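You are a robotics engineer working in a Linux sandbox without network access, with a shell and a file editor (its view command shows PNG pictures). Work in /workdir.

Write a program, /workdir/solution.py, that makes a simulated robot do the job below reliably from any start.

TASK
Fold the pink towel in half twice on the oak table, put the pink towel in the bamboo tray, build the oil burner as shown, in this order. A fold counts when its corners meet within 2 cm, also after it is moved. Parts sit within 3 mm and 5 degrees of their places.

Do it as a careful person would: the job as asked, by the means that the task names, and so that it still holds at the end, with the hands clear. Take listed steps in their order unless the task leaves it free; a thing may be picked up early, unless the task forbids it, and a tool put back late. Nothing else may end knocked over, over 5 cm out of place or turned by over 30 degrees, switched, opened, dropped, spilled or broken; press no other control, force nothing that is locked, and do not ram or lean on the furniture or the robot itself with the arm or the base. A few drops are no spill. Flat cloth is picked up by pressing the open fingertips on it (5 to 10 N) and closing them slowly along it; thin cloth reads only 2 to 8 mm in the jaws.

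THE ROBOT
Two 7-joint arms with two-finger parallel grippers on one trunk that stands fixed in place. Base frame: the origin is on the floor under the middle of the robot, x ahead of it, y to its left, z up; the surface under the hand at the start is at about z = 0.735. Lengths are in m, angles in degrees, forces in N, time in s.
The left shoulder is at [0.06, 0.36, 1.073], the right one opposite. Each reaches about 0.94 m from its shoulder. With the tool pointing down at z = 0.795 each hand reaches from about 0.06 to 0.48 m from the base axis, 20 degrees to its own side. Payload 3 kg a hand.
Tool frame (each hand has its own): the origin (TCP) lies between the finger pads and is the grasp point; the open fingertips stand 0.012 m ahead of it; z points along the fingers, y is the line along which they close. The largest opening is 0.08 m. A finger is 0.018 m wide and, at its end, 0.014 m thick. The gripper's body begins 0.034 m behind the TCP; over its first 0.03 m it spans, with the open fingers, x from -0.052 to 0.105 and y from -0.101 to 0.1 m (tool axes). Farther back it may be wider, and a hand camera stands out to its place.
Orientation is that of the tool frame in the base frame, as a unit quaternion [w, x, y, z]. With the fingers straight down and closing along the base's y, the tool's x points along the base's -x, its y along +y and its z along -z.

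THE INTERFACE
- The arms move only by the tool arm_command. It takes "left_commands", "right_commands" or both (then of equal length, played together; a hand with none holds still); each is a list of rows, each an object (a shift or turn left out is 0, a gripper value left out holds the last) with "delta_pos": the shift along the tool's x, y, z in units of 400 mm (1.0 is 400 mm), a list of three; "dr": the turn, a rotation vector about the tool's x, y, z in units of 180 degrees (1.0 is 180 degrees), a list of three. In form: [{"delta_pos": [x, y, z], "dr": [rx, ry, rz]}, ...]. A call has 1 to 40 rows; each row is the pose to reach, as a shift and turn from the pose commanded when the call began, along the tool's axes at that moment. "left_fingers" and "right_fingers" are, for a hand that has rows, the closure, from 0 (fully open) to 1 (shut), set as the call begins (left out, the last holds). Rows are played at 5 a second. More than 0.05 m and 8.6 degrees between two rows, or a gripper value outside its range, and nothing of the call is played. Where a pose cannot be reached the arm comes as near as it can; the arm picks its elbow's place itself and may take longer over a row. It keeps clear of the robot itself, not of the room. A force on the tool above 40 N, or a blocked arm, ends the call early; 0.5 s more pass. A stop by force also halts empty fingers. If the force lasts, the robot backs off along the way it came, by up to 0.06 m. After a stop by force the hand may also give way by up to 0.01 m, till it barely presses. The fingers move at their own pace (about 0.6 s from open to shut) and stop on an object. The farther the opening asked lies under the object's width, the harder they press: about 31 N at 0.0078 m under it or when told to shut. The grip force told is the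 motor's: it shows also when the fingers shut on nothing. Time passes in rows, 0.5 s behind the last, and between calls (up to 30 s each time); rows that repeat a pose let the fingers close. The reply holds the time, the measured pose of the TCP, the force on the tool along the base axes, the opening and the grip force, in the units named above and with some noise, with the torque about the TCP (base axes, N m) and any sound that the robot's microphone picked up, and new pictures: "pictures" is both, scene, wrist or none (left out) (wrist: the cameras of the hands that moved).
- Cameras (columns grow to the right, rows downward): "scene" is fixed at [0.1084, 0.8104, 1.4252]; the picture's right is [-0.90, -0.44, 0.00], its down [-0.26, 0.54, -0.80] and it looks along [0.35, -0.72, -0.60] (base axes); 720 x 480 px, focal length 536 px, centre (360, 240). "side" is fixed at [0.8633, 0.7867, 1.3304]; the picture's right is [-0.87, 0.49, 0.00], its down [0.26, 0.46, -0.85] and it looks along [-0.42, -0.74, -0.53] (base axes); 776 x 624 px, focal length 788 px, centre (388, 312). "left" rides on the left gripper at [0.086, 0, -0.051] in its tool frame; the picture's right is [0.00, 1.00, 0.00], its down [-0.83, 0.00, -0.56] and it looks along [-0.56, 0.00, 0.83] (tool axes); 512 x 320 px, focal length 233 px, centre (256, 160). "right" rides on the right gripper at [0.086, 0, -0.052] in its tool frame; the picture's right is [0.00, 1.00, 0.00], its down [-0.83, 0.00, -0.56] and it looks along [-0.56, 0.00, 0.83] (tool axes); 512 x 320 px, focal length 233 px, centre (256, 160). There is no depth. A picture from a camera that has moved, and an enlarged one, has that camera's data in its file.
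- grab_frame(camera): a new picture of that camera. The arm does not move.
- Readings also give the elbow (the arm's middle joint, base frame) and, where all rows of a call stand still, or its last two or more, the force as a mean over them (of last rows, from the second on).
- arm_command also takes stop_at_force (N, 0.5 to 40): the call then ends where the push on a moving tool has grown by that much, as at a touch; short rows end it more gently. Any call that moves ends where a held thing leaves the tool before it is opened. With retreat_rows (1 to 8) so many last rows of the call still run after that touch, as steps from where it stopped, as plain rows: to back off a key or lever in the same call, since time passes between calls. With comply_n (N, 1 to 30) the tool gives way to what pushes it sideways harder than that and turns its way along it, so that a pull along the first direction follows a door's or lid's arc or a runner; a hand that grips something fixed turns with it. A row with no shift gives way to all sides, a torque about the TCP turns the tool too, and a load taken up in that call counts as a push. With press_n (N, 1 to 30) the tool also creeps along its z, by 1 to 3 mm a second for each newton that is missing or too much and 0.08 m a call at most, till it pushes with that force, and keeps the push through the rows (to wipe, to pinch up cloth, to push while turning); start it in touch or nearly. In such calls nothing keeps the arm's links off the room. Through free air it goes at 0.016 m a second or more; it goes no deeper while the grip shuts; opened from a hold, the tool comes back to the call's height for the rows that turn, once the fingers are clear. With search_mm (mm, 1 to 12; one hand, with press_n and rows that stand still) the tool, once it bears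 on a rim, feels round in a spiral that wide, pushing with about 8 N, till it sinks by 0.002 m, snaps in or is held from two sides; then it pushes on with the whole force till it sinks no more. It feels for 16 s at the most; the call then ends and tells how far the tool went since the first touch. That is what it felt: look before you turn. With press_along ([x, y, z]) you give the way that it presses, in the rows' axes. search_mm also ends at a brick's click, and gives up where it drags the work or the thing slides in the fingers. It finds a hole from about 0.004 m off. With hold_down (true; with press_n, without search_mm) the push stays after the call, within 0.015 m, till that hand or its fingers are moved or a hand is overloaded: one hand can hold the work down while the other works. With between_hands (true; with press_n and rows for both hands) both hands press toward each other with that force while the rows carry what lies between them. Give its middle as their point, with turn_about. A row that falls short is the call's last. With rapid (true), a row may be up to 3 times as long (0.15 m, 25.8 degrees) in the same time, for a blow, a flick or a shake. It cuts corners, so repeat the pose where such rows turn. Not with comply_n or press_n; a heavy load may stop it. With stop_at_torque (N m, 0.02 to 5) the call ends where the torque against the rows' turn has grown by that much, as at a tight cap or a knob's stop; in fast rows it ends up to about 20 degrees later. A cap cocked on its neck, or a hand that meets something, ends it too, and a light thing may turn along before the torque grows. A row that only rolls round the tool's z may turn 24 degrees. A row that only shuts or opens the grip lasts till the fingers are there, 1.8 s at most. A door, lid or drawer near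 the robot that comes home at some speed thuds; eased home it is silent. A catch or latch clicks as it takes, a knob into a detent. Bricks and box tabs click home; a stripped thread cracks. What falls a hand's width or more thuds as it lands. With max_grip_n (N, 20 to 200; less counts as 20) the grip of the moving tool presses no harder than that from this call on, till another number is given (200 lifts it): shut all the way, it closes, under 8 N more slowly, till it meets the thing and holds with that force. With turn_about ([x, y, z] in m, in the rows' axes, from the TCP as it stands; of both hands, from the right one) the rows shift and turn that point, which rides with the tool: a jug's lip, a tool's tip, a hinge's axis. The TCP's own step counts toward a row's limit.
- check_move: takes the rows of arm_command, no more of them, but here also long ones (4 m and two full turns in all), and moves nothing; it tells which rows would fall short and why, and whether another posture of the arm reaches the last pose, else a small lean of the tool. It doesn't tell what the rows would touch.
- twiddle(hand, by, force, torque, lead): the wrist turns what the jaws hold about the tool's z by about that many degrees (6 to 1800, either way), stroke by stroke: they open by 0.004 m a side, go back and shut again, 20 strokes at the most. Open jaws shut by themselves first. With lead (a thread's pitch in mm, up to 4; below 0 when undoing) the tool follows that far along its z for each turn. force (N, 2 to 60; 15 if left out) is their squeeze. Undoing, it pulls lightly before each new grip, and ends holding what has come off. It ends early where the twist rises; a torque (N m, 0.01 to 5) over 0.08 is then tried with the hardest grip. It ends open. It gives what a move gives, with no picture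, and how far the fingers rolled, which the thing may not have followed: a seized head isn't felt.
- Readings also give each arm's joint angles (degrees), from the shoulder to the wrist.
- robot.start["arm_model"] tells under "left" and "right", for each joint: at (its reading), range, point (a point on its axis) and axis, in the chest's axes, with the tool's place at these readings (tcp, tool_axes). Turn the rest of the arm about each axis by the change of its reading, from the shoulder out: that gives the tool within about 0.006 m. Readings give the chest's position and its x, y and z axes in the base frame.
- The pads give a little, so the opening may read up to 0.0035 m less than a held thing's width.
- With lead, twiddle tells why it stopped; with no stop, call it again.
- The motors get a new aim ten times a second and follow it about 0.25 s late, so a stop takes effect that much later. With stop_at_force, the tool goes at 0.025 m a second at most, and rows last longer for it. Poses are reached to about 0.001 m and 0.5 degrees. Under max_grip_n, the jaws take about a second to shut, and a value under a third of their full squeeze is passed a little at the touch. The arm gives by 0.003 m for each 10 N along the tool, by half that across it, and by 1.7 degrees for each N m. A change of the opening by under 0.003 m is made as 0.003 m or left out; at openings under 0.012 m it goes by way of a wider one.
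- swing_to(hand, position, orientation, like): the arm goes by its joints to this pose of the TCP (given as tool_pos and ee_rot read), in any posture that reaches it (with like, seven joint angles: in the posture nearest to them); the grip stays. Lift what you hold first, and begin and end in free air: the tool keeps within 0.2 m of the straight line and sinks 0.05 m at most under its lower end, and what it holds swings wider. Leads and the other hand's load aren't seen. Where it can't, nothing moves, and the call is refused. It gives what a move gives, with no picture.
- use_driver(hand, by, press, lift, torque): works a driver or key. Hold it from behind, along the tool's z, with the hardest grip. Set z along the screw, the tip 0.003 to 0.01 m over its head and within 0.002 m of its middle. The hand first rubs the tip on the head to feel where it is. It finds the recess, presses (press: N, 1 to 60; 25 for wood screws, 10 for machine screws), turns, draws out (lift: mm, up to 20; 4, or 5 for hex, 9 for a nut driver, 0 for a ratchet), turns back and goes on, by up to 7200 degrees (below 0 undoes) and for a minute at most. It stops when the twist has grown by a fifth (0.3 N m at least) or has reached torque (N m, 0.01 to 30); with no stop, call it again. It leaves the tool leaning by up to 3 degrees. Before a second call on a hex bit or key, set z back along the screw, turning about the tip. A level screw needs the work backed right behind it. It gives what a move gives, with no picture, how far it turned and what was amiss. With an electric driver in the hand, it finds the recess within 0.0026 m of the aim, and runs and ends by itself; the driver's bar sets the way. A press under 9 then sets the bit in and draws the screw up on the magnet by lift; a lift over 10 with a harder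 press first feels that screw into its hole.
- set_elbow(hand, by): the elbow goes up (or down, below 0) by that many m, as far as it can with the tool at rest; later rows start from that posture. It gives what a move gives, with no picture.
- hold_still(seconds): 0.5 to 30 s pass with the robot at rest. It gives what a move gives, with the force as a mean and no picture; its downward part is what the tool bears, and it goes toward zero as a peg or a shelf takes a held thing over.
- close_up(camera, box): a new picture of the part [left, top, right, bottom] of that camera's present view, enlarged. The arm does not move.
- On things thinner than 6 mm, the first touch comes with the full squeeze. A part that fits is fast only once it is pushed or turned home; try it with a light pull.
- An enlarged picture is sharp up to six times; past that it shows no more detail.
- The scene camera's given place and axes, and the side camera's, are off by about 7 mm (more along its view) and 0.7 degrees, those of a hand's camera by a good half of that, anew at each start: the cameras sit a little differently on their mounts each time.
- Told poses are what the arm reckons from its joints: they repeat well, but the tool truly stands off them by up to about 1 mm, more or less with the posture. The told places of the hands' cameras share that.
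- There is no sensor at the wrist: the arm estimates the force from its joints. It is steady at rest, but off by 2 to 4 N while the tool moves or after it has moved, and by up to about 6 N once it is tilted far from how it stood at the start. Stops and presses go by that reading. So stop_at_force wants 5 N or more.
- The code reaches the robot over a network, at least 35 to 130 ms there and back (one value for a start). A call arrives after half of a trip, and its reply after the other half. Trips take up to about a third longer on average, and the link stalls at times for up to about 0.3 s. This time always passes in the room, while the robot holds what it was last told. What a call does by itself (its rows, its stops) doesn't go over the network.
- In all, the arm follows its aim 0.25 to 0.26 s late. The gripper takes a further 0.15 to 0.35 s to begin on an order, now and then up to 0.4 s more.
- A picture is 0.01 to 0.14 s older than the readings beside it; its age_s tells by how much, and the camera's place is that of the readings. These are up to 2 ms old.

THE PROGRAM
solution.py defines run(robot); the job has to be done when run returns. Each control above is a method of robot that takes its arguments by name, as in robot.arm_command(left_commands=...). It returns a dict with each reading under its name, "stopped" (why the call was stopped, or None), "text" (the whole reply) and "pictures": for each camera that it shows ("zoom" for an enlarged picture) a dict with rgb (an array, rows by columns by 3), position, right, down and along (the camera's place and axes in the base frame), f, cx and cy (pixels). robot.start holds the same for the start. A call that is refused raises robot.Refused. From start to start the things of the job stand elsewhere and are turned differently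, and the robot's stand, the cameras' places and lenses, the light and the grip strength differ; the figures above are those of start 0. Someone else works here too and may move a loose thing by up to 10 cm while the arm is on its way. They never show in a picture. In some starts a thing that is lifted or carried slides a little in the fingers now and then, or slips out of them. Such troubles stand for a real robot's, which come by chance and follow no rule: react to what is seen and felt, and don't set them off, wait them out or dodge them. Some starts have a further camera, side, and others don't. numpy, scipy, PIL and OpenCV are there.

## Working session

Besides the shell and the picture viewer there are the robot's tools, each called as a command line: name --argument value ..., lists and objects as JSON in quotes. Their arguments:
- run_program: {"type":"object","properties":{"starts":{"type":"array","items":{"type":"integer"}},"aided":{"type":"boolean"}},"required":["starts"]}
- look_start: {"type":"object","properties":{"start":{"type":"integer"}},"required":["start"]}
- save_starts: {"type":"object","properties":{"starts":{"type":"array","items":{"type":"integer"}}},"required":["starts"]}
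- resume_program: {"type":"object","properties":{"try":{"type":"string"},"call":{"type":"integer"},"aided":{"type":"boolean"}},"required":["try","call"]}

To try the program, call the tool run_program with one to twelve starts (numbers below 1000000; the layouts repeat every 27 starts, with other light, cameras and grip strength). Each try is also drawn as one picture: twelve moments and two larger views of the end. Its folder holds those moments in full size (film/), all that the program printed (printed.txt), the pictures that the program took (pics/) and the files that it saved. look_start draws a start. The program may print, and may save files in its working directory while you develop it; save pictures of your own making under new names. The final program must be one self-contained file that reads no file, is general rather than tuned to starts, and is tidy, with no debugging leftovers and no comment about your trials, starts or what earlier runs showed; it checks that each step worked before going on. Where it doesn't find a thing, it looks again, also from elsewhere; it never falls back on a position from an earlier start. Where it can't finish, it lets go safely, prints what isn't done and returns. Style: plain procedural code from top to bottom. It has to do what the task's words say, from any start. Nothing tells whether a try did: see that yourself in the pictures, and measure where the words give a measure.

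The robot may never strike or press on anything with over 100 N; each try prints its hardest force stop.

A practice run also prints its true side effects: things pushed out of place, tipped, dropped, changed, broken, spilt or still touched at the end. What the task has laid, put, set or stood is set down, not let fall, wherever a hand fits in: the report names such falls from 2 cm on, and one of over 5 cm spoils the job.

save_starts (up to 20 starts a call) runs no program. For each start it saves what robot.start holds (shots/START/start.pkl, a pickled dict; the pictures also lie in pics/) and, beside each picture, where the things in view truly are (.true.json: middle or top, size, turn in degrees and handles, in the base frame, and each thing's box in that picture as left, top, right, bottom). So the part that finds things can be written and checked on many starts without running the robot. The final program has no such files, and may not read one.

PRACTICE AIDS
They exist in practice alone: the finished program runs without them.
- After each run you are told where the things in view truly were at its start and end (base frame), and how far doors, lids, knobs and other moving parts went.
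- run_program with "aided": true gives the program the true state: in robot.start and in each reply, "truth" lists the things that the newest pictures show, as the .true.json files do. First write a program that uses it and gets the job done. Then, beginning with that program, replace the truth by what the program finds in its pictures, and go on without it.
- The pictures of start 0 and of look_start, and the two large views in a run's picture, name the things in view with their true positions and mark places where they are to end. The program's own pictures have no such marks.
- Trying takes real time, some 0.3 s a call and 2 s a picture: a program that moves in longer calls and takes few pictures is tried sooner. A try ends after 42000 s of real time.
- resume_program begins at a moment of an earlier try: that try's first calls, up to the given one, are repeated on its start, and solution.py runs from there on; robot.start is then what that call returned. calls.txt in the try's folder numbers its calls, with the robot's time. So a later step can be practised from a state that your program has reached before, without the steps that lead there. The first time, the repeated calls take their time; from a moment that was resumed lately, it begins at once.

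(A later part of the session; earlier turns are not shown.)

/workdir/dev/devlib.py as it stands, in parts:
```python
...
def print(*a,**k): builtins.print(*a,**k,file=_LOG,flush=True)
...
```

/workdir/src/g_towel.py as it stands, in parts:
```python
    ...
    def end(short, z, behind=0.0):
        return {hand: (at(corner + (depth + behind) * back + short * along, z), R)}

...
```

```bash
cd /workdir; cat src/a_head.py src/b_motion.py src/c_see.py
```

```text
"""Fold a towel twice, lay it in the bamboo tray, then build the oil burner."""
import cv2
import numpy as np
from scipy import ndimage, optimize, spatial
from scipy.spatial.transform import Rotation

HANDS = ('left', 'right')
SIDE = {'left': 1, 'right': -1}
OTHER = {'left': 'right', 'right': 'left'}
TABLE = 0.735
UP = np.array([0.0, 0.0, 1.0])
ORIGIN = np.zeros(3)
CAMERA = np.array([0.086, 0.0, -0.0515])
CELL = 0.002
TEAL = (-1.3, 2, 0)

# The towel's sides, and how far from its corners it is pinched.
LONG, SHORT, INSET = 0.394, 0.292, 0.02

# Radius and height of each part, the radius where it is gripped, how far under its top the grasp point lies,
# and the mix of red, green and blue in which it is brighter than its surroundings.
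PARTS = {
    'tealight': dict(radius=0.019, height=0.016, held=0.019, depth=-0.002, colour=(0, 0, 1)),
    'chimney': dict(radius=0.029, height=0.068, held=0.029, depth=0.010, colour=TEAL),
    'dish': dict(radius=0.029, height=0.021, held=0.029, depth=0.002, colour=(0, 0, 1)),
    'bottle': dict(radius=0.0125, height=0.061, held=0.010, depth=0.004),
}

ORDER = ('tealight', 'chimney', 'dish', 'bottle', 'bottle')

state = {}
world = {}


class Trouble(Exception):
    """A step that cannot be finished."""


# ---------------------------------------------------------------- geometry

def unit(v):
    v = np.asarray(v, float)
    return v / np.linalg.norm(v)


def at(p, z):
    return np.array([p[0], p[1], z], float)


def heading(degrees):
    return np.array([np.cos(np.radians(degrees)), np.sin(np.radians(degrees)), 0.0])


def bearing(v):
    return np.degrees(np.arctan2(v[1], v[0]))


def apart(a, b):
    return float(np.hypot(a[0] - b[0], a[1] - b[1]))


def down(yaw=0.0, pitch=0.0):
    """Fingers down. At yaw 0 the camera is on the robot's side; at pitch 34 it looks straight down."""
    return Rotation.from_euler('ZY', [yaw, 180 + pitch], degrees=True).as_matrix()


def leaned(R, toward, degrees):
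    """The orientation R with the top of the hand leaned toward a level direction."""
    return Rotation.from_rotvec(np.cross(UP, unit(at(toward, 0))) * np.radians(degrees)).as_matrix() @ R


def yaw_of(hand, R):
    """The hand's yaw, counted within the range of its wrist."""
    middle = -60 * SIDE[hand]
    return middle + (bearing(R[:, 1]) - 90 - middle + 180) % 360 - 180


def ring(centre, radius, count=16):
    angles = np.linspace(0, 2 * np.pi, count, endpoint=False)
    return np.asarray(centre, float) + radius * np.stack([np.cos(angles), np.sin(angles), 0 * angles], 1)


def outline(corners, count=20):
    return np.concatenate([np.linspace(a, b, count, endpoint=False)
                           for a, b in zip(corners, np.roll(corners, -1, 0))])


def rectangle(centre, yaw, length, width):
    u, v = heading(yaw) * length / 2, heading(yaw + 90) * width / 2
    return np.asarray(centre, float) + np.array([u + v, -u + v, -u - v, u - v])


def inside(points, centre, yaw, length, width):
    """How far points lie inside a rectangle; below 0 outside it."""
    offset = np.asarray(points)[..., :2] - centre[:2]
    return np.minimum(length / 2 - np.abs(offset @ heading(yaw)[:2]), width / 2 - np.abs(offset @ heading(yaw + 90)[:2]))


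# ---------------------------------------------------------------- moving

def call(name, **arguments):
    reply = getattr(state['robot'], name)(**arguments)
    if 'left_tool_pos' in reply:
        state['now'] = reply
    return reply


def pose(hand):
    w, x, y, z = state['now'][hand + '_ee_rot']
    return np.array(state['now'][hand + '_tool_pos']), Rotation.from_quat([x, y, z, w]).as_matrix()


def gap(hand):
    return state['now'][hand + '_finger_gap']


def miss(goals):
    """How far the hands are from their goals, in units of 4 mm and 2 degrees."""
    return max(max(np.linalg.norm(p - pose(hand)[0]) / 0.004, np.degrees(Rotation.from_matrix(R.T @ pose(hand)[1]).magnitude()) / 2)
               for hand, (p, R) in goals.items())


def send(paths, openings, options):
    """One arm command. True if nothing stopped it."""
    arguments = dict(options)
    for hand, path in paths.items():
        p0, R0 = pose(hand)
        arguments[hand + '_commands'] = [{'delta_pos': (R0.T @ (p - p0) / 0.4).tolist(),
                                          'dr': (Rotation.from_matrix(R0.T @ R).as_rotvec() / np.pi).tolist()} for p, R in path]
        if openings and hand in openings:
            arguments[hand + '_fingers'] = float(np.clip(1 - openings[hand] / 0.08, 0, 1))
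    reply = call('arm_command', **arguments)
    log_reply(reply, options)  # DEV
    return not reply['stopped']


def play(paths, openings=None, **options):
    """Play a list of poses for each hand. True if nothing stopped them and the last one was reached."""
    for first in range(0, len(next(iter(paths.values()))), 40):
        ends = {hand: path[:first + 40][-1] for hand, path in paths.items()}
        if not send({hand: path[first:first + 40] for hand, path in paths.items()}, openings, options):
            return False
        if 'press_n' not in options and miss(ends) > 1:
            note_miss(ends)  # DEV
            # Rows count from the commanded pose, which lies off the measured one while the hand presses on something.
            if miss(ends) > 4 or not send({hand: [end] for hand, end in ends.items()}, None, {}) or miss(ends) > 1:
                return False
    return True


def between(hand, a, b, share):
    """The pose part way from a to b; the wrist turns the way that its range allows."""
    yaws = [yaw_of(hand, R) for R in (a[1], b[1])]
    tilts = [Rotation.from_matrix(down(yaw).T @ R).as_rotvec() for yaw, R in zip(yaws, (a[1], b[1]))]
    tilt = Rotation.from_rotvec(tilts[0] + (tilts[1] - tilts[0]) * share).as_matrix()
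    return a[0] + (b[0] - a[0]) * share, down(yaws[0] + (yaws[1] - yaws[0]) * share) @ tilt


def move(*stops, step=0.045, rest=0, openings=None, **options):
    """Go along straight lines through stops, each a dict of hand: (position, orientation)."""
    last = {hand: pose(hand) for hand in stops[0]}
    paths = {hand: [] for hand in last}
    for stop in stops:
        count = 1
        for hand, (p, R) in stop.items():
            half = between(hand, last[hand], (p, R), 0.5)[1]
            turn = sum(np.degrees(Rotation.from_matrix(half.T @ end).magnitude()) for end in (last[hand][1], R))
            count = max(count, int(np.ceil(max(np.linalg.norm(p - last[hand][0]) / step, turn / 7.8))))
        for hand in stop:
            paths[hand] += [between(hand, last[hand], stop[hand], (k + 1) / count) for k in range(count)]
        last = stop
    return play({hand: path + path[-1:] * rest for hand, path in paths.items()}, openings, **options)


def stay(hands, rows=1, openings=None, **options):
    return play({hand: [pose(hand)] * rows for hand in hands}, openings, **options)


def shoulder(hand):
    return np.array([0.06, 0.36 * SIDE[hand], 1.073])


def arm_shape(hand, p, R):
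    """With the elbow up: the distance from the shoulder to the wrist, and how far the wrist is bent (degrees)."""
    flange = p - 0.207 * R[:, 2] - shoulder(hand)
    out = unit(at(flange, 0))
    wrist = flange - 0.088 * unit(out - (out @ R[:, 2]) * R[:, 2])
    span = np.linalg.norm(wrist)
    dip = np.arccos(min(1, (span ** 2 + 0.0476) / (0.7856 * span))) - np.arcsin(wrist[2] / span)
    return span, 78 - np.degrees(dip + np.arcsin(out @ R[:, 2]))


def strain(hand, p, R):
    """How far a pose lies outside the arm's easy range (m); 0 within it."""
    span, bend = arm_shape(hand, p, R)
    turn = SIDE[hand] * (yaw_of(hand, R) - bearing(p - shoulder(hand)))
    return max(0, 0.245 - span, span - 0.70, (-12 - bend) / 1000, (turn - 105) / 1000, (-195 - turn) / 1000)


def parking(hand):
    return np.array([0.52, 0.46 * SIDE[hand], 1.1]), down(-60 * SIDE[hand])


def crossing_room(hand, goal, z, points, load):
    """The least room that the hand and the part in it have on the way to a goal at the height z.

    Turning the hand far with a nearly straight wrist winds the forearm up, and counts as a lack of room."""
    ends = [(at(p, max(p[2], z)), R) for p, R in (pose(hand), goal)]
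    turn = abs(yaw_of(hand, goal[1]) - yaw_of(hand, ends[0][1]))
    room = 1.0
    for share in np.linspace(0, 1, 21)[1:-1]:
        p, R = between(hand, *ends, share)
        room = min(room, clearance(p, R, gap(hand), points), 0.015 + (arm_shape(hand, p, R)[1] - min(35, turn / 2)) / 4000)
        if load:
            shape = PARTS[load['kind']]
            high = points[(points[:, 2] > p[2] - shape['height'] - 0.012) & (points[:, 2] < p[2])]
            room = min(room, np.linalg.norm((high - p)[:, :2], axis=1).min(initial=1) - shape['radius'])
    return room


def cross_over(goals, height, openings=None, rest=0, load=None):
    """Rise to this height, or higher if something is in the way, cross over and come down to the goals."""
    if 'bamboo' in world:
        points = obstacles(load)
        height = max(np.arange(height, 1.1, 0.015), default=height,
                     key=lambda z: min(0.015, *(crossing_room(hand, goals[hand], z, points, load) for hand in goals)))
    up, over = {}, {}
    for hand, (p, R) in goals.items():
        p0, R0 = pose(hand)
        up[hand] = at(p0, max(p0[2], height)), R0
        over[hand] = at(p, max(p[2], height)), R
    stops = [stop for stop, before in ((up, {h: pose(h) for h in goals}), (over, up), (goals, over))
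             if stop is over or any(np.linalg.norm(stop[h][0] - before[h][0]) > 0.001 for h in goals)]
    return move(*stops, step=0.03 if load else 0.045, openings=openings, rest=rest)


def unwind(hand):
    """Take an arm up into free air and swing it back into its usual posture."""
    for _ in range(15):
        p, R = pose(hand)
        if p[2] > 0.93:
            break
        out = unit(at(p - shoulder(hand), 0))
        if state['now'][hand + '_joint angles'][5] < -20 and p[2] > 0.8:
            R = leaned(R, -out, 7)
        away = 0.025 * heading(90 * SIDE[hand]) * (apart(p, pose(OTHER[hand])[0]) < 0.3)
        move({hand: (p + away + 0.03 * (out if arm_shape(hand, p, R)[0] < 0.25 and p[2] > 0.77 else UP), R)})
    home = np.array([0.68, 0.28 * SIDE[hand], 1.11])
    cross_over({hand: (home, down())}, 1.05)
    note_joints('unwind', hand)  # DEV
    try:
        call('swing_to', hand=hand, position=home.tolist(), orientation=[0, 0, 1, 0], like=state['robot'].start[hand + '_joint angles'])
    except state['robot'].Refused:
        pass
    note_joints('  to', hand)  # DEV


def raise_elbows(hands):
    """Bring elbows that have drifted sideways back up."""
    for hand in hands:
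        if abs(state['now'][hand + '_joint angles'][2]) > 25:
            call('set_elbow', hand=hand, by=0.2)


def travel(goals, height=0.92, openings=None, rest=0, load=None):
    """Cross over to the goals. Empty hands that fall short are unwound and try once more."""
    raise_elbows(goals)
    if cross_over(goals, height, openings, rest, load):
        raise_elbows(goals)
        return True
    if load or state['now']['stopped']:
        return False
    for hand in goals:
        unwind(hand)
    return cross_over(goals, height, openings, rest)


def rise(hands, by):
    return move({hand: (pose(hand)[0] + UP * by, pose(hand)[1]) for hand in hands}, step=0.025)


def wound_up(hand):
    joints = state['now'][hand + '_joint angles']
    return abs(joints[2]) > 45 or abs(joints[4]) > 80


def park(*hands):
    away = [hand for hand in hands if np.linalg.norm(pose(hand)[0] - parking(hand)[0]) > 0.02]
    for hand in away:
        if wound_up(hand):
            unwind(hand)
        travel({hand: parking(hand)}, 0.95)


# ---------------------------------------------------------------- keeping clear

def leaflet_points(margin=0.0):
    """Points on the face of the leaflet, which leans back from its foot."""
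    centre, yaw = world['leaflet']
    foot = centre + np.linspace(-0.21 - margin, 0.21 + margin, 30)[:, None] * heading(yaw + 90)
    return np.concatenate([foot + rise * (UP + 0.45 * heading(yaw)) for rise in np.arange(0, 0.28 + margin, 0.015)])


def obstacles(skip=None):
    """Points on everything that a hand must not touch."""
    front, middle = world['front'], world['middle']
    heights = np.arange(0.75, 1.25, 0.03)
    points = [[(front - 0.01, y, z) for y in middle + np.arange(0.59, 0.85, 0.03) for z in heights],
              [(x, middle + 0.59, z) for x in front - np.arange(0.01, 0.3, 0.03) for z in heights],
              outline(rectangle(*world['bamboo'], 0.28, 0.226), 30)]
    for z in heights[:12]:
        points += [ring((0.06, y, z), 0.09) for y in (0.36, -0.36)]
    points += [leaflet_points(), world.get('heap', np.empty((0, 3)))]
    if 'tray' in world:
        points.append(outline(rectangle(*world['tray'], 0.268, 0.218), 30))
    if 'base' in world:
        points.append(base_outline(*world['base']))
    for part in world.get('parts', []):
        if part is not skip:
            shape = PARTS[part['kind']]
            points += [ring(part['foot'] + UP * shape['height'] * share, shape['radius']) for share in (0.4, 0.7, 1)]
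    return np.concatenate(points)


def clearance(p, R, opening, points):
    """The least distance from the hand at this pose to the points and to the table."""
    inner = opening / 2
    boxes = np.array([
        [(-0.009, inner, -0.012), (0.009, inner + 0.014, 0.012)],
        [(-0.011, inner, -0.04), (0.011, inner + 0.026, -0.012)],
        [(-0.052, 0, -0.11), (0.035, 0.101, -0.034)],
        [(0.0, 0, -0.11), (0.11, 0.025, -0.034)],
        [(-0.08, 0, -0.3), (0.08, 0.08, -0.11)]])
    local = (points - p) @ R
    local = local[np.abs(local).max(1) < 0.33]
    local[:, 1] = np.abs(local[:, 1])
    outside = np.maximum(np.maximum(boxes[:, :1] - local, local - boxes[:, 1:]), 0)
    lowest = min(p[2] + R[2] @ (x, y, -0.034) for x, y in ((-0.052, 0.1), (-0.052, -0.1), (0.11, 0.025), (0.11, -0.025)))
    return min(np.linalg.norm(outside, axis=2).min(initial=1.0), lowest - TABLE)


def base_outline(centre, yaw, count=12):
    """Points round the top edge of the burner's base."""
    u, v = heading(yaw), heading(yaw + 90)
    angles = np.linspace(-np.pi / 2, np.pi / 2, count)[:, None]
    half = np.concatenate([0.045 * u + 0.04 * (np.cos(angles) * u + np.sin(angles) * v),
                           np.linspace(0.04, -0.04, count // 2)[:, None] * u + 0.04 * v])
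    return centre + np.concatenate([half, -half])


# ---------------------------------------------------------------- cameras

def project(view, points):
    d = np.asarray(points, float) - view['position']
    depth = np.maximum(d @ view['along'], 1e-3)
    return np.stack([view['cx'] + view['f'] * (d @ view['right']) / depth,
                     view['cy'] + view['f'] * (d @ view['down']) / depth], -1)


def rays(view, pixels):
    pixels = np.asarray(pixels, float)
    return (view['along'] + (pixels[..., :1] - view['cx']) / view['f'] * view['right']
            + (pixels[..., 1:] - view['cy']) / view['f'] * view['down'])


def locate(view, pixels, z):
    """Where the rays through these pixels meet the level z."""
    ray = rays(view, pixels)
    return view['position'] + ray * (z - view['position'][2]) / np.minimum(ray[..., 2:], -1e-3)


def sample(image, pixels):
    """The image's values at pixels (any shape by 2); NaN outside it."""
    flat = np.asarray(pixels, np.float32).reshape(-1, 2) - 0.5
    count = len(flat)
    grid = np.pad(flat, ((0, -count % 512), (0, 0))).reshape(-1, 512, 2)
    values = cv2.remap(image, grid, None, cv2.INTER_LINEAR, borderValue=(np.nan,) * 4)
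    return values.reshape(-1, *image.shape[2:])[:count].reshape(*np.shape(pixels)[:-1], *image.shape[2:])


def fill_hull(mask, view, points):
    cv2.fillConvexPoly(mask, cv2.convexHull(project(view, points).round().astype(np.int32)), 1)


def finger_mask(view):
    """The pixels that the fingers hide."""
    p, R = view['tool']
    mask = np.zeros(view['rgb'].shape[:2], np.uint8)
    for side in (-1, 1):
        corners = [(x * wide, side * (view['gap'] / 2 + y), z) for z, wide, thick in ((0.013, 0.0105, 0.0155), (-0.04, 0.014, 0.03))
                   for x in (-1, 1) for y in (-0.0015, thick)]
        fill_hull(mask, view, p + np.array(corners) @ R.T)
    return mask > 0


def on_table(points, margin=0.0):
    depth, across = points[..., 0] - world['front'], points[..., 1] - world['middle']
    return (depth > margin) & (depth < 0.68 - margin) & (np.abs(across) < 0.6 - margin)


def pixel_grid(view):
    rows, columns = view['rgb'].shape[:2]
    return np.stack(np.meshgrid(np.arange(columns) + 0.5, np.arange(rows) + 0.5), -1)


# ---------------------------------------------------------------- seeing the towel

def washed_out(picture):
    """The share of a picture that is over-exposed."""
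    return (picture['rgb'][..., 1] > 250).mean()


def pinkness(view):
    """How pink each pixel is; more is made of it where glare has washed the colour out."""
    r, g, b = cv2.split(cv2.GaussianBlur(view['rgb'].astype(np.float32), (0, 0), 0.8))
    glare = np.clip((r - 248) / 6, 0, 1) * np.clip((g - 185) / 35, 0, 1)
    pink = (1 + glare) * (r - g - np.maximum(1.3 * (g - b), 0.6 * (b - g))) / (r + 30)
    return np.maximum(pink, np.minimum(7 * glare * (pink - 0.005), 0.2 * np.sign(pink))) if washed_out(view) > 0.2 else pink


def towel_mask(view):
    pink = pinkness(view)
    pink[~on_table(locate(view, pixel_grid(view), TABLE), -0.05)] = -1
    core = ndimage.binary_opening(pink > max(0.09, 0.55 * ndimage.minimum_filter(pink, 11).max()), iterations=2)
    if not core.any():
        return core
    labels, count = ndimage.label(ndimage.binary_opening(pink > 0.45 * np.median(pink[core])))
    body = ndimage.binary_fill_holes(labels == 1 + np.argmax(ndimage.sum(core, labels, range(1, count + 1))))
    level = ndimage.maximum_filter(ndimage.median_filter(pink, 3), 7) / 2 - 0.04
    return ndimage.binary_erosion(body, iterations=2) | ndimage.binary_dilation(body, iterations=2) & (pink > level)


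def towel_outline(view, z=TABLE + 0.003):
    """The towel's outline, counter-clockwise in steps of 2 mm, or None; also whether all of it is in view."""
    mask = towel_mask(view)
    if mask.sum() < 300:
        return None, False
    hidden = finger_mask(view)
    hidden[[0, -1]] = hidden[:, [0, -1]] = True
    whole = not (ndimage.binary_dilation(mask, iterations=2) & hidden).any()
    fine = cv2.resize(cv2.GaussianBlur(mask.astype(np.float32), (0, 0), 0.7), None, fx=3, fy=3) > 0.45
    contour = max(cv2.findContours(fine.astype(np.uint8), cv2.RETR_EXTERNAL, cv2.CHAIN_APPROX_NONE)[0], key=len)
    points = locate(view, (contour[:, 0] + 0.5) / 3, z)
    points = ndimage.uniform_filter1d(points, 7, axis=0, mode='wrap')
    if signed_area(points) < 0:
        points = points[::-1]
    run = np.r_[0, np.cumsum(np.linalg.norm(np.diff(points, axis=0), axis=1))]
    steps = np.arange(0, run[-1], 0.002)
    return np.stack([np.interp(steps, run, points[:, k]) for k in range(3)], 1), whole


def signed_area(points):
    x, y = points[:, 0], points[:, 1]
    return float(x @ np.roll(y, -1) - y @ np.roll(x, -1)) / 2


def turning(edge, reach):
    """By how many degrees an outline turns left at each point, seen over this many steps to either side."""
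    a, b = edge - np.roll(edge, reach, 0), np.roll(edge, -reach, 0) - edge
    return np.degrees(np.arctan2(a[:, 0] * b[:, 1] - a[:, 1] * b[:, 0], (a * b).sum(1)))


def outline_corners(edge):
    """Convex corners of an outline as (index, how much like a corner of flat cloth it is)."""
    near, far = turning(edge, 5), turning(edge, 16)
    peaks = np.nonzero((near + far == ndimage.maximum_filter1d(near + far, 31, mode='wrap')) & (far > 40))[0]
    return [(i, min(near[i], far[i], 80) / 80 - max(0, abs(near[i] - far[i]) - 12) / 80 - max(0, far[i] - 110) / 60) for i in peaks]


def sharp_corners(edge):
    """The corners of an outline that look like the towel's own, the likeliest first."""
    corners = [] if edge is None else outline_corners(edge)
    return [index for index, score in sorted(corners, key=lambda corner: -corner[1]) if score > 0.6]


def corner_at(edge, index):
    """The tip of a corner, where its two sides meet, and the directions of the next side and the one before."""
    sides = [edge[(index + way * np.arange(3, 18)) % len(edge)] for way in (1, -1)]
    ahead, behind = (unit(side[8:].mean(0) - side[:7].mean(0)) for side in sides)
    middles = [side.mean(0) for side in sides]
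    run = np.linalg.lstsq(np.stack([ahead, -behind], 1), middles[1] - middles[0], rcond=None)[0][0]
    tip = middles[0] + run * ahead
    return (tip if apart(tip, edge[index]) < 0.008 else edge[index]), ahead, behind


def corner_near(edge, guess, reach):
    """The outline's corner that is nearest to a guess, or None."""
    corners = [] if edge is None else [index for index, _ in outline_corners(edge) if apart(edge[index], guess) < reach]
    return corner_at(edge, min(corners, key=lambda index: apart(edge[index], guess))) if corners else None


def box_of(edge):
    """The smallest rectangle round an outline (corners from the near right on), its sides and how full it is."""
    corners = cv2.boxPoints(cv2.minAreaRect(edge[:, :2].astype(np.float32) * 1000)) / 1000
    corners = np.array(sorted((at(p, TABLE) for p in corners), key=lambda p: bearing(p - at(corners.mean(0), TABLE))))
    sides = sorted(apart(corners[1], corners[k]) for k in (0, 2))
    return corners, sides[::-1], signed_area(edge) / np.prod(sides)


def hem_pairs(edge):
    """Pairs of corners that may end one hem, the likeliest first, as (score, first index, second index)."""
    corners, pairs = outline_corners(edge), []
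    for i, first in corners:
        for j, second in corners:
            run = np.roll(edge, -i, 0)[:(j - i) % len(edge) + 1]
            length = apart(edge[i], edge[j])
            if 0.15 < length < 0.42:
                bulge = np.abs(np.cross(run - edge[i], unit(edge[j] - edge[i]))[:, 2]).max()
                detour = len(run) * 0.002 / length - 1
                across = abs(edge[i, 1] - edge[j, 1])
                pairs.append((first + second + 2 * length + 4 * across - 12 * bulge - 2 * detour, i, j))
    return sorted(pairs, reverse=True)
```

```bash
cd /workdir; cat src/e_survey.py src/f_parts.py; cat dev/mk.sh
```

```text
# ---------------------------------------------------------------- looking

def placed(hand, picture, tool):
    return dict(mounted(picture, tool, state[hand + ' mount']), gap=gap(hand))


def snap(hand, name=''):
    """A picture from a hand's camera; the darkest of several if they are over-exposed."""
    pictures = []
    while len(pictures) < 8 and all(washed_out(picture) > 0.28 for picture in pictures):
        pictures.append(call('grab_frame', camera=hand)['pictures'][hand])
    view = placed(hand, min(pictures, key=washed_out), pose(hand))
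    keep(name, hand, view)  # DEV
    return view


def make_way(hand):
    if not gripping([hand]):
        park(hand)


def look_at(hand, target, distance, name='', yaws=(0, -30, 30, -60, 60, -90, 90), pitches=(21, 30, 10, 40, 0, -10, -20), opening=None):
    """Take a picture from above, with the target clear of the fingers."""
    make_way(OTHER[hand])
    points, stands = obstacles(), []
    for yaw in yaws:
        for pitch in pitches:
            R = down(yaw, pitch)
            p = target - R @ (distance * unit([-0.365, 0, 0.931]) + CAMERA)
            stands.append((strain(hand, p, R) + max(0, 0.02 - clearance(p, R, 0.08, points)), len(stands), p, R))
    travel({hand: min(stands)[2:]}, 0.9, opening and {hand: opening}, rest=1)
    return snap(hand, name)


def survey():
    """Calibrate the hands' cameras and find the table, the leaflet and the bamboo tray."""
    shots = [(hand, state['now']['pictures'][hand], pose(hand)) for hand in HANDS]
    for enough, stands in ((0.6, ((0.62, 0.3, 30), (0.52, 0.25, 5), (0.42, 0.33, 30))),
                           (0.4, ((0.48, 0.42, 35), (0.55, 0.18, 20), (0.68, 0.22, 0)))):
        for x, y, pitch in stands:
            travel({hand: (np.array([x, y * SIDE[hand], 1.12]), down(0, pitch)) for hand in HANDS}, 1.05, rest=2)
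            shots += [(hand, call('grab_frame', camera=hand)['pictures'][hand], pose(hand)) for hand in HANDS]
        for hand in HANDS:
            state[hand + ' mount'] = np.median([fit_mount(picture, gap(hand))[0] for by, picture, _ in shots if by == hand], 0)
        views = [placed(*shot) for shot in shots]
        for (hand, _, _), view in zip(shots, views): keep('survey', hand, view)  # DEV
        world.clear()
        edge, _, table = find_shape(views, (1, 0, 0), TABLE, table_edges)
        world.update(front=edge[0], middle=edge[1])
        foot, yaw, leaflet = find_shape(views, (-0.7, 0, 1), TABLE, leaflet_edge, np.arange(-24, 25, 1.5), 0.18)
        world['leaflet'] = foot, yaw
        centre, yaw, bamboo = find_shape(views, (0.3, 0.4, 0.3), TABLE + 0.02, bamboo_edges, np.arange(-9, 10, 3))
        world['bamboo'] = centre, yaw
        note_survey(table, leaflet, bamboo)  # DEV
        if table > 0.4 and leaflet > enough and bamboo > 0.3:
            return
    raise Trouble('the table, the leaflet or the bamboo tray was not found')


def find_bamboo():
    """Look at the bamboo tray once more and note its place."""
    view = look_at('right', world['bamboo'][0], 0.36, 'bamboo', opening=0.08)
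    centre, yaw, score = find_shape([view], (0.3, 0.4, 0.3), TABLE + 0.02, bamboo_edges, world['bamboo'][1] + np.arange(-9, 10, 3))
    note_bamboo(centre, yaw, score)  # DEV
    if score > 0.3:
        world['bamboo'] = centre, yaw


def level_at(p):
    """The height of what a loose part stands on."""
    return TABLE + 0.004 * (inside(p, *world['tray'], 0.27, 0.22) > 0)


def amber_map(views):
    """How much of a bottle's amber glass is seen above each place on the table."""
    maps = []
    for view in views:
        r, g, b = cv2.split(cv2.GaussianBlur(view['rgb'].astype(np.float32), (0, 0), 0.6))
        amber = np.clip(np.minimum(6 * (r - 1.45 * g), 12 * (g - 1.1 * b)) / (r + 20), 0, 1)
        amber *= on_table(locate(view, pixel_grid(view), TABLE), -0.008) & ~ndimage.binary_dilation(towel_mask(view), iterations=4)
        amber[hidden_mask(view)] = np.nan
        maps += [ndimage.maximum_filter(ndimage.gaussian_filter(sample(amber, project(view, table_map(z))), 1.5, truncate=2), 5)
                 for z in (0.745, 0.758, 0.772)]
    return seen_mean(np.array(maps))


def likeliest_part(views, kind, taken):
    """The likeliest place of a kind of part, away from those taken, and its score."""
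    shape, grid = PARTS[kind], table_map(TABLE)
    if kind == 'bottle':
        hints = amber_map(views)
    else:
        rim = circle(ORIGIN, shape['radius'])
        hints = match(from_above(views, shape['colour'], TABLE + 0.002 + shape['height']), lambda yaw: rim)[0]
    hints[~on_table(grid) | (inside(grid, *world['bamboo'], 0.284, 0.23) > -0.015)] = 0
    fits = [(grid[0, 0], 0)]
    for _ in range(5):
        cell = np.unravel_index(np.argmax(hints), hints.shape)
        guess = at(grid[cell], level_at(grid[cell]))
        fits += [(foot, score * np.sqrt(max(hints[cell], 0))) for foot, score in (fit_part(view, kind, guess, 0.012) for view in views)
                 if all(apart(foot, part['foot']) > PARTS[part['kind']]['radius'] + 0.01 for part in taken)]
        hints[np.linalg.norm(grid - grid[cell], axis=2) < 0.03] = 0
    return max(fits, key=lambda fit: fit[1])


def move_base(centre, yaw):
    """Note a new place of the base; the parts that are built in go with it."""
    before, was = world.get('base', (centre, yaw))
    turn = (yaw - was + 90) % 180 - 90
    for part in world['parts']:
        if part['built']:
            part['foot'] = centre + Rotation.from_euler('z', turn, degrees=True).apply(part['foot'] - before)
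    world['base'] = centre, was + turn


def find_parts():
    """Find the parts tray, the base and all the parts that are not yet built in."""
    built = [part for part in world.get('parts', []) if part['built']]
    missing = sorted(ORDER[len(built):], key=lambda kind: -PARTS[kind]['radius'])
    park('right')
    views = []
    for stands in (((0.2, 0.42), (0.32, 0.42), (0.32, 0.15), (0.2, 0.15)), ((0.1, 0.0), (0.38, 0.0), (0.38, 0.3), (0.1, 0.3))):
        world['parts'] = list(built)
        for depth, across in stands:
            p = np.array([np.clip(world['front'] + depth, 0.42, 0.66), world['middle'] + across, 1.04])
            travel({'left': (p, down(0, 30))}, 1.04, {'left': 0.08}, rest=2)
            views.append(snap('left', 'parts'))
        *world['tray'], tray = find_shape(views, (-1, 0, 0.5), TABLE + 0.009, tray_edges, np.arange(-90, 90, 2))
        centre, yaw, base = find_shape(views, TEAL, TABLE + 0.018, lambda yaw: base_edges(ORIGIN, yaw), np.arange(-90, 90, 3))
        move_base(centre, yaw)
        scores = [tray, base]
        for kind in missing:
            foot, score = likeliest_part(views, kind, world['parts'])
            world['parts'].append(dict(kind=kind, foot=foot, built=False))
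            scores.append(score)
        note_parts(scores)  # DEV
        if min(scores) > 0.3:
            return
    raise Trouble('not all parts of the oil burner were found')


# ---------------------------------------------------------------- handling the burner's parts

def grip_point(kind, foot, R):
    """Where the hand holds an upright part; a tilted hand holds it higher, to keep its fingertips clear."""
    shape = PARTS[kind]
    return foot + UP * (shape['height'] - shape['depth'] + 0.012 * (abs(R[2, 2]) - 1) + 0.009 * abs(R[2, 0]))


def jaws(kind, play_room):
    return min(0.08, 2 * (PARTS[kind]['held'] + play_room))


def best_yaw(hand, kind, foot, pitch, opening, points):
    """The orientation with the most room round a part, as (merit, orientation); the merit is below 0 if there is none."""
    options = [(-1, None)]
    for yaw in SIDE[hand] * np.arange(-220, 101, 10):
        R = down(yaw, pitch)
        p = grip_point(kind, foot, R)
        if max(strain(hand, p + UP * z, R) for z in (0, 0.06, 0.12)) < 0.005:
            room = min(clearance(p + UP * z, R, opening, points) for z in (0, 0.03, 0.06))
            options.append((-1 if room < 0.003 else 0.01 + min(room, 0.015) - abs(yaw + 40 * SIDE[hand]) * 2e-5 - abs(pitch) * 1e-4, R))
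    return max(options, key=lambda option: option[0])


def plan_carry(part, goal):
    """A hand and its orientations for picking a part up and for setting it down at the goal, or None."""
    kind, points = part['kind'], obstacles(part)
    for hand in HANDS:
        plans = []
        for pitch in (0, 10, -10, 20, -20, 30, -30, 40):
            pick = best_yaw(hand, kind, part['foot'], pitch, jaws(kind, 0.012), points)
            put = best_yaw(hand, kind, goal, pitch, jaws(kind, 0.006), points)
            if min(pick[0], put[0]) > 0:
                plans.append((pick[0] + put[0], pick[1], put[1]))
        if plans:
            return hand, *max(plans, key=lambda plan: plan[0])[1:]
    return None


def holds(hand, kind):
    return abs(gap(hand) - 2 * PARTS[kind]['held'] + 0.0015) < 0.004


def pick_up(part, hand, R):
    """Look closely at a part and grip it. False if it is not where it was."""
    kind = part['kind']
    park(OTHER[hand])
    travel({hand: (grip_point(kind, part['foot'], R) + UP * 0.06, R)}, 0.9, {hand: jaws(kind, 0.012)}, rest=1)
    foot, score = fit_part(snap(hand, 'pre ' + kind), kind, part['foot'], 0.014)
    note_fit('pre', kind, foot, score)  # DEV
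    if score < 0.42:
        return False
    part['foot'], p = foot, grip_point(kind, foot, R)
    if move({hand: (p + UP * 0.035, R)}) and move({hand: (p, R)}, step=0.005, stop_at_force=8):
        foot, score = fit_part(snap(hand, 'at ' + kind), kind, foot, 0.002)
        note_fit('at', kind, foot, score)  # DEV
        if score > 0.35 and apart(foot, p) < 0.004:
            stay([hand], 1, {hand: 0}, max_grip_n=20)
            if holds(hand, kind):
                return True
            stay([hand], 1, {hand: jaws(kind, 0.012)})
    rise([hand], 0.06)
    return False


def set_down(part, hand, R, foot, seated):
    """Lower the held part till it bears, feel for its seat if it stands high, and let go. Notes whether it sank home."""
    p = grip_point(part['kind'], foot, R)
    if move({hand: (p + UP * 0.015, R)}, step=0.01, rest=1):
        move({hand: (p - UP * 0.004, R)}, step=0.0015, stop_at_force=5)
    note_depth(hand, p)  # DEV
    if seated and pose(hand)[0][2] > p[2] + 0.003 and holds(hand, part['kind']):
        stay([hand], 3, press_n=6, search_mm=5, press_along=(R.T @ -UP).tolist())
        note_depth(hand, p)  # DEV
    part.update(foot=at(pose(hand)[0], foot[2]), home=seated and pose(hand)[0][2] < p[2] + 0.0035)
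    stay([hand], 1, {hand: jaws(part['kind'], 0.006)})
    rise([hand], 0.05)


def carry(part, goal, seated=False):
    """Take a part to the place goal(). False if there is no way to; after a mishap the parts are found anew."""
    plan = plan_carry(part, goal())
    if plan is None:
        return False
    hand, pick, put = plan
    kind = part['kind']
    note_plan(part, plan)  # DEV
    if pick_up(part, hand, pick):
        over = grip_point(kind, goal(), put) + UP * 0.03
        if travel({hand: (over, put)}, pose(hand)[0][2] + 0.025, rest=1, load=part) and holds(hand, kind):
            if not seated or find_seat(part, hand, put, goal):
                set_down(part, hand, put, goal(), seated)
                return True
        let_go(hand)
    find_parts()
    return True


def let_go(hand):
    """Open a hand, after lowering what it holds till it bears."""
    if 0.0015 < gap(hand) < 0.07 and state['now'][hand + '_grip_force'] > 8:
        p, R = pose(hand)
        move({hand: (at(p, TABLE + 0.015), R)}, step=0.003, stop_at_force=6)
    stay([hand], 1, {hand: min(0.08, gap(hand) + 0.02)})
    rise([hand], 0.05)


def free_spots(part, beyond):
    """Places left of y = beyond where a part can wait, the nearest first."""
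    radius, points = PARTS[part['kind']]['radius'], obstacles(part)
    points = points[points[:, 2] < 0.83]
    others = [other['foot'] for other in world['parts'] if other is not part]
    spots = [np.array([world['front'] + depth, world['middle'] + across, 0.0])
             for depth in np.arange(0.08, 0.5, 0.02) for across in np.arange(0.0, 0.55, 0.02)]
    spots = [at(p, level_at(p)) for p in spots
             if p[1] > beyond and strain('left', at(p, 0.83), down(-40)) == 0
             and np.linalg.norm((points - p)[:, :2], axis=1).min() > radius + 0.014
             and inside(p, *world['base'], 0.17, 0.08) < -radius - 0.04 and all(apart(p, foot) > 0.085 for foot in others)]
    return sorted(spots, key=lambda p: apart(p, part['foot']))


def set_aside(part, beyond):
    if not any(carry(part, lambda: spot) for spot in free_spots(part, beyond)[:40:3]):
        raise Trouble('the ' + part['kind'] + ' cannot be moved')


def make_room():
    """Move the parts that stand where the towel and the hands that fold it have to go."""
    def limit(part):
        shape = PARTS[part['kind']]
        return fold_place()[1] + LONG / 2 + shape['radius'] + (0.145 if shape['height'] > 0.03 else 0.04)

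    for _ in range(12):
        in_the_way = [part for part in world['parts'] if part['foot'][1] < limit(part)
                      and part['foot'][0] - PARTS[part['kind']]['radius'] < fold_place()[0] + 0.33]
        if not in_the_way:
            return
        part = max(in_the_way, key=lambda part: part['foot'][1])
        set_aside(part, limit(part) + 0.01)
    raise Trouble('no room could be made for the towel')


# ---------------------------------------------------------------- building the burner

def seat_for(kind):
    """Where the foot of the next part of this kind belongs."""
    centre, yaw = world['base']
    if kind != 'bottle':
        return centre + UP * (0.0545 if kind == 'dish' else -0.006)
    taken = sum(part['built'] and part['kind'] == 'bottle' for part in world['parts'])
    return centre + (-0.06 if taken else 0.06) * heading(yaw) - UP * 0.006


def fit_base(view, part=None):
    """Refine the base's place from a picture, leaving out what the parts hide. True if it is seen there."""
    view = dict(view, **{'in the way': [(other['kind'], other['foot']) for other in world['parts'] if other['built'] or other is part]})
    centre, yaw, score = fit_shape(view, base_edges, world['base'][0], 0.012, world['base'][1] + np.arange(-6, 7, 3))
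    note_base(centre, yaw, score)  # DEV
    if score > 0.5:
        move_base(centre, yaw)
    return score > 0.25


def inspect_base(hand, part=None):
    """Look at the base from its long side, searching for it if it has moved. Returns the picture."""
    for _ in range(3):
        centre, yaw = world['base']
        yaws = sorted((yaw + 90 + turn for turn in (-360, -180, 0, 180)), key=lambda yaw: abs(yaw + 40 * SIDE[hand]))[:2]
        view = look_at(hand, centre, 0.2, 'base', [yaw + turn for turn in (0, 30, -30) for yaw in yaws], (0, -10, 45, -20))
        if fit_base(view, part):
            return view
        views = [view, look_at(hand, centre, 0.36, 'base')]
        move_base(*find_shape(views, TEAL, centre[2], lambda yaw: base_edges(ORIGIN, yaw), np.arange(-90, 90, 3))[:2])
    raise Trouble('the base of the oil burner was not found')


def find_seat(part, hand, R, goal):
    """With a part held over its seat, check the base's place once more and follow it. False if the part is lost."""
    kind = part['kind']
    part['foot'] = pose(hand)[0] - grip_point(kind, ORIGIN, R)
    if fit_base(snap(hand, 'over ' + kind), part):
        return True
    inspect_base(hand)
    return travel({hand: (grip_point(kind, goal(), R) + UP * 0.03, R)}, 0.85, rest=1, load=part) and holds(hand, kind)


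def sits(view, part, seat):
    """Whether a part sank home and is seen in its place. All but the tealight have a seat that centres them."""
    foot, score = fit_part(view, part['kind'], seat, 0.012)
    note_fit('seated', part['kind'], foot, score, seat)  # DEV
    return part.get('home') and score > 0.3 and apart(foot, seat) < (0.0025 if part['kind'] == 'tealight' else 0.006)


def build_in(kind):
    """Put one part of this kind in its place on the base and see that it sits."""
    for _ in range(6):
        part = min((part for part in world['parts'] if part['kind'] == kind and not part['built']),
                   key=lambda part: apart(part['foot'], seat_for(kind)))
        if not carry(part, lambda: seat_for(kind), seated=True):
            set_aside(part, -1)
        view = inspect_base('left', part)
        if any(part is other for other in world['parts']) and sits(view, part, seat_for(kind)):
            part.update(foot=seat_for(kind), built=True)
            return
    raise Trouble('the ' + kind + ' does not sit in its place')


def build_burner():
    find_parts()
    inspect_base('left')
    for kind in ORDER:
        build_in(kind)


#!/bin/bash
cd /workdir; cat src/a_head.py dev/devlib.py "$@" > solution.py; python3 -c "import ast;ast.parse(open('/workdir/solution.py').read())"
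```

```bash
cd /workdir; cat dev/devlib.py; ls runs | tail -14; grep -h -i "stop" runs/082_*/printed.txt | cut -c1-220 | head -40
```

```text
import builtins, pickle, time, copy, traceback, warnings
_LOG=open('log.txt','w')
def print(*a,**k): builtins.print(*a,**k,file=_LOG,flush=True)
def mm(v): return ','.join(f'{x*1000:.0f}' for x in v)
def mm1(v): return ','.join(f'{x*1000:.1f}' for x in v)
def extra(r): return ' '.join(l for l in r['text'].split('\n') if not l.startswith(('left_','right_','chest','t:','left joints','right joints','head pan','stops so far')))
def log_reply(r,options={}):
    import re
    e=re.sub(r'stops so far: \d+, the hardest at \d+ N','',extra(r)).strip().replace('; the commanded pose is now the measured one','').replace(' (the readings are from after the stop)','')
    if e and not ('stop_at_force' in options and 'limit' not in e and 'left the tool' not in e and 'reach' not in e): print(f"  [@{state.get('calls')} {e[:250]}]")
KIND={'unlit tealight':'tealight','burner chimney':'chimney','oil dish':'dish','geranium oil bottle':'bottle'}
080_start133
081_start122
082_start108
082_start110
082_start113
082_start115
082_start118
082_start120
082_start122
082_start123
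082_start127
082_start128
082_start132
082_start133
```

```bash
cd /workdir; grep -h -B1 -A1 "\[@" runs/082_*/log.txt | cut -c1-200 | head -60; ls runs/082_start108; head -c 1500 runs/082_start108/calls.txt; cat runs/082_start108/printed.txt | head
```

```text
  l shift 1,-0 (0.8)    l [34, 27, 5, 142, -46, 10, 3] @112 edge gap 4.1 z 754
  r shift -5,16 (0.3)   [@118 stopped in row 2 (right hand): the force on the tool passed its limit at 40 N]
@122 edge gap 4.1 z 753
--
  est 22 true 25
  r shift -0,1 (1.2)   [@172 stopped in row 1 (right hand): the force on the tool passed its limit at 40 N]
  [@173 stopped in row 1 (right hand): the force on the tool passed its limit at 40 N]
  [@174 stopped in row 1 (right hand): the force on the tool passed its limit at 40 N]
@175 bite gap 8.5 z 747
--
  l shift 3,-0 (0.7)    l [20, 26, 15, 146, -68, 12, 18] @292 edge gap 3.3 z 754
  r shift -1,5 (0.5)   [@298 stopped in row 2 (right hand): the force on the tool passed its limit at 50 N]
@302 edge gap 3.7 z 754
--
  l shift 2,-1 (0.3) @425 edge gap 4.4 z 754
  r shift -1,2 (0.6)   [@432 stopped in row 2 (right hand): the force on the tool passed its limit at 45 N]
@436 edge gap 3.0 z 754
--
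  est 17 true 22
  r shift -1,0 (1.2)    r [1, 22, 4, 157, -47, 2, 2]   [@502 stopped in row 1 (right hand): the force on the tool passed its limit at 40 N]
  [@503 stopped in row 1 (right hand): the force on the tool passed its limit at 40 N]
@504 bite gap 8.1 z 749
--
@531 gather gap 3.0 z 766
  [@533 stopped in row 3 (right hand): the held thing left the tool]
ACT d0/-17
--
  @544 one r 132,-306 dir 0 true 100
  [@550 stopped in row 1 (right hand): the held thing left the tool]
@551 gather gap 7.0 z 766
--
  @622 one l 67,83 dir -40 true 2
  l shift -0,-1 (0.4)   [@628 stopped in row 1 (left hand): the force on the tool passed its limit at 40 N]
@629 bite gap 4.4 z 747
--
  @655 one r 107,-100 dir 56 true 3
  r shift 3,6 (0.4)   [@661 stopped in row 1 (right hand): the force on the tool passed its limit at 40 N]
  [@662 stopped in row 1 (right hand): the force on the tool passed its limit at 47 N]
@663 bite gap 4.8 z 749
--
  est 11 true 11
  r shift -2,-3 (0.8)   [@189 stopped in row 1 (right hand): the force on the tool passed its limit at 40 N]
  [@191 stopped in row 1 (right hand): the force on the tool passed its limit at 40 N]
@192 bite gap 7.8 z 749
--
@210 gather gap 3.9 z 767
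  [@212 stopped in row 6 (right hand): the held thing left the tool]
ACT d0/-17
--
  @307 one r 100,-115 dir 91 true 2
  r shift -1,-1 (0.4)   [@314 stopped in row 1 (right hand): the force on the tool passed its limit at 40 N]
@315 bite gap 4.2 z 749
--
  l shift -0,-4 (0.6) @490 edge gap 4.8 z 754
  r shift -1,2 (1.1)   [@496 stopped in row 2 (right hand): the force on the tool passed its limit at 48 N]
@500 edge gap 5.0 z 754
--
  est 18 true 16
  r shift -2,-1 (1.0)   [@551 stopped in row 1 (right hand): the force on the tool passed its limit at 40 N]
@553 bite gap 8.1 z 747
calls.txt
film
film.png
log.txt
pics
pics.pkl
printed.txt
solution.py
1 2.4 s arm_command
2 2.4 s grab_frame
3 2.5 s grab_frame
4 4.3 s arm_command
5 4.3 s grab_frame
6 4.4 s grab_frame
7 6.1 s arm_command
8 6.2 s grab_frame
9 6.2 s grab_frame
10 12.8 s arm_command
11 14.2 s arm_command
12 14.2 s grab_frame
13 15.8 s arm_command
14 15.9 s grab_frame
15 18.1 s arm_command
16 18.1 s grab_frame
17 19.7 s arm_command
18 19.8 s grab_frame
19 33.7 s arm_command
20 36.4 s arm_command
21 36.4 s grab_frame
22 37.9 s arm_command
23 38.0 s grab_frame
24 41.5 s arm_command
25 45.4 s arm_command
26 45.5 s grab_frame
27 46.3 s arm_command
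28 48.5 s arm_command
29 48.5 s grab_frame
30 50.5 s arm_command
31 55.4 s arm_command
32 56.5 s arm_command
33 59.8 s arm_command
34 60.9 s arm_command
35 62.1 s arm_command
36 64.1 s arm_command
37 66.8 s arm_command
38 66.8 s grab_frame
39 70.1 s arm_command
40 74.0 s arm_command
41 74.1 s grab_frame
42 74.9 s arm_command
43 77.8 s arm_command
44 79.0 s arm_command
45 80.3 s arm_command
46 81.5 s arm_command
47 82.9 s arm_command
48 86.3 s arm_command
49 86.4 s grab_frame
50 87.2 s arm_command
51 90.1 s arm_command
52 91.3 s arm_command
53 92.7 s arm_command
54 93.8 s arm_command
55 94.8 s arm_command
56 97.8 s arm_command
57 104.1 s arm_command
58 107.3 s arm_command
59 109.6 s arm_command
60 114.4 s arm_command
61 115.6 s arm_command
62 116.5 s arm_command
63 117.9 s arm_command
64 119.2 s arm_command
65 122.5 s arm_command
66 126.4 s arm_command
67 126.4 s grab_frame
68 128.9 s arm_command
69 130.1 s set_elbow
70 133.
```

```bash
cd /workdir; python3 - <<'E'
import re,glob,collections
c=collections.defaultdict(list)
for f in glob.glob('runs/07[6-9]_*/log.txt')+glob.glob('runs/08*_*/log.txt'):
    t=open(f).read()
    for m in re.finditer(r'\[@(\d+) stopped in row (\d+) \((\w+) hand\): the force on the tool passed its limit at (\d+) N',t):
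        n=re.search(r'@(\d+) (edge|bite|gather) gap ([\d.]+)',t[m.end():])
        k=(m[3],n[2],int(n[1])-int(m[1]),float(n[3])>5.8) if n and int(n[1])-int(m[1])<6 else (m[3],'other',0,0)
        c[k].append(int(m[4]))
for k in sorted(c): print(k,len(c[k]),sorted(c[k])[-12:])
E
python3 dev/tt.py '082_start108' 6000 | head -60
```

```text
('left', 'bite', 1, False) 8 [40, 40, 40, 40, 40, 40, 40, 42]
('left', 'bite', 1, True) 1 [40]
('left', 'bite', 4, False) 1 [40]
('left', 'edge', 4, False) 1 [40]
('left', 'other', 0, 0) 1 [40]
('right', 'bite', 1, False) 5 [40, 40, 40, 40, 47]
('right', 'bite', 1, True) 21 [40, 40, 41, 41, 41, 42, 46, 50, 53, 55, 55, 56]
('right', 'bite', 2, False) 1 [40]
('right', 'bite', 2, True) 10 [40, 40, 40, 40, 40, 40, 41, 42, 47, 54]
('right', 'bite', 3, True) 12 [40, 40, 40, 40, 40, 40, 40, 40, 40, 41, 42, 56]
('right', 'bite', 4, True) 4 [40, 40, 40, 55]
('right', 'bite', 5, True) 1 [40]
('right', 'edge', 4, False) 23 [48, 50, 50, 53, 54, 54, 56, 57, 59, 60, 68, 71]
('right', 'other', 0, 0) 3 [40, 40, 45]
== 082_start108 
@38 S.35 BB259 T304 
@67 S.67 BB359 b8.1 T307 
@100 S.68 PQ395 !F40@118 T347 @133 BEF L 25,-18,20 R 1,-7,17 
@142 STR L 2,-11 R -2,-6 [413,152 .95] e7.4 D60/14 @159 BEF -2,-5,14 19,15,63 19,67,40 hand 61,35 
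@164 PAC 25 z17: -1,-5 9,-23 2,-9 [213,158 .94] est22 !F40@172 b8.5 
@183 TRA 25 z21: -1,-5 8,-24 -2,-12 [207,160 .92] est23 
NOTE NO 
@189 S.25 1r(36) g1.9 g6.7 d0/3 1l(2) b6.7 T478 <r:.31,.30 0,1> d0/0 1r(4) T481 <l:.85,.07 0,1> 1l(3) T349 
@280 S.76 PP401 !F40@298 T365 @315 BEF L 26,-12,26 R 20,-7,41 Ul 
@330 STR L 5,-19 R 0,-6 [421,151 .95] e7.0 D60/14 @347 BEF -1,-5,14 18,10,45 53,66,55 hand 68,34 
@354 PAC 19 z24: -1,-6 13,-8 12,8 [211,158 .93] est26 
NOTE NO 
@358 S.27 1r(27) g3.7 d0/-22 1l(2) T478 <l:.86,.07 0,3> 1l(1) T339 
@412 S.76 PP401 !F40@432 T367 @448 BEF L 26,-28,22 R 16,-7,36 Ul 
@463 STR L -1,-17 R -2,-5 [416,151 .95] e7.0 D59/14 @481 BEF -2,-4,11 8,27,61 21,70,39 hand 62,37 
@488 PAC 22 z21: -2,-4 5,-21 2,-8 [213,155 .93] est17 !F40@502 b8.1 
@513 TRA 23 z16: -5,-5 -11,-20 -12,-2 [215,160 .90] est18 
NOTE OK 
@521 S.26 1r(29) g3.0 !slip@533 d0/-17 
@541 S.27 1r(100) !slip@550 g7.0 d55/67 1l(27) b8.1 T334 d28/101 1r(2) d0/2 1l(2) b7.8 T480 <l:.23,.17 78,1> d0/3 1l(2) !F40@628 T481 <r:.86,.07 1,1> d0/14 1r(4) 1r(3) !F40@661 T480 d5/15 
NOTE cap 
END t 1313.0 calls 680
```

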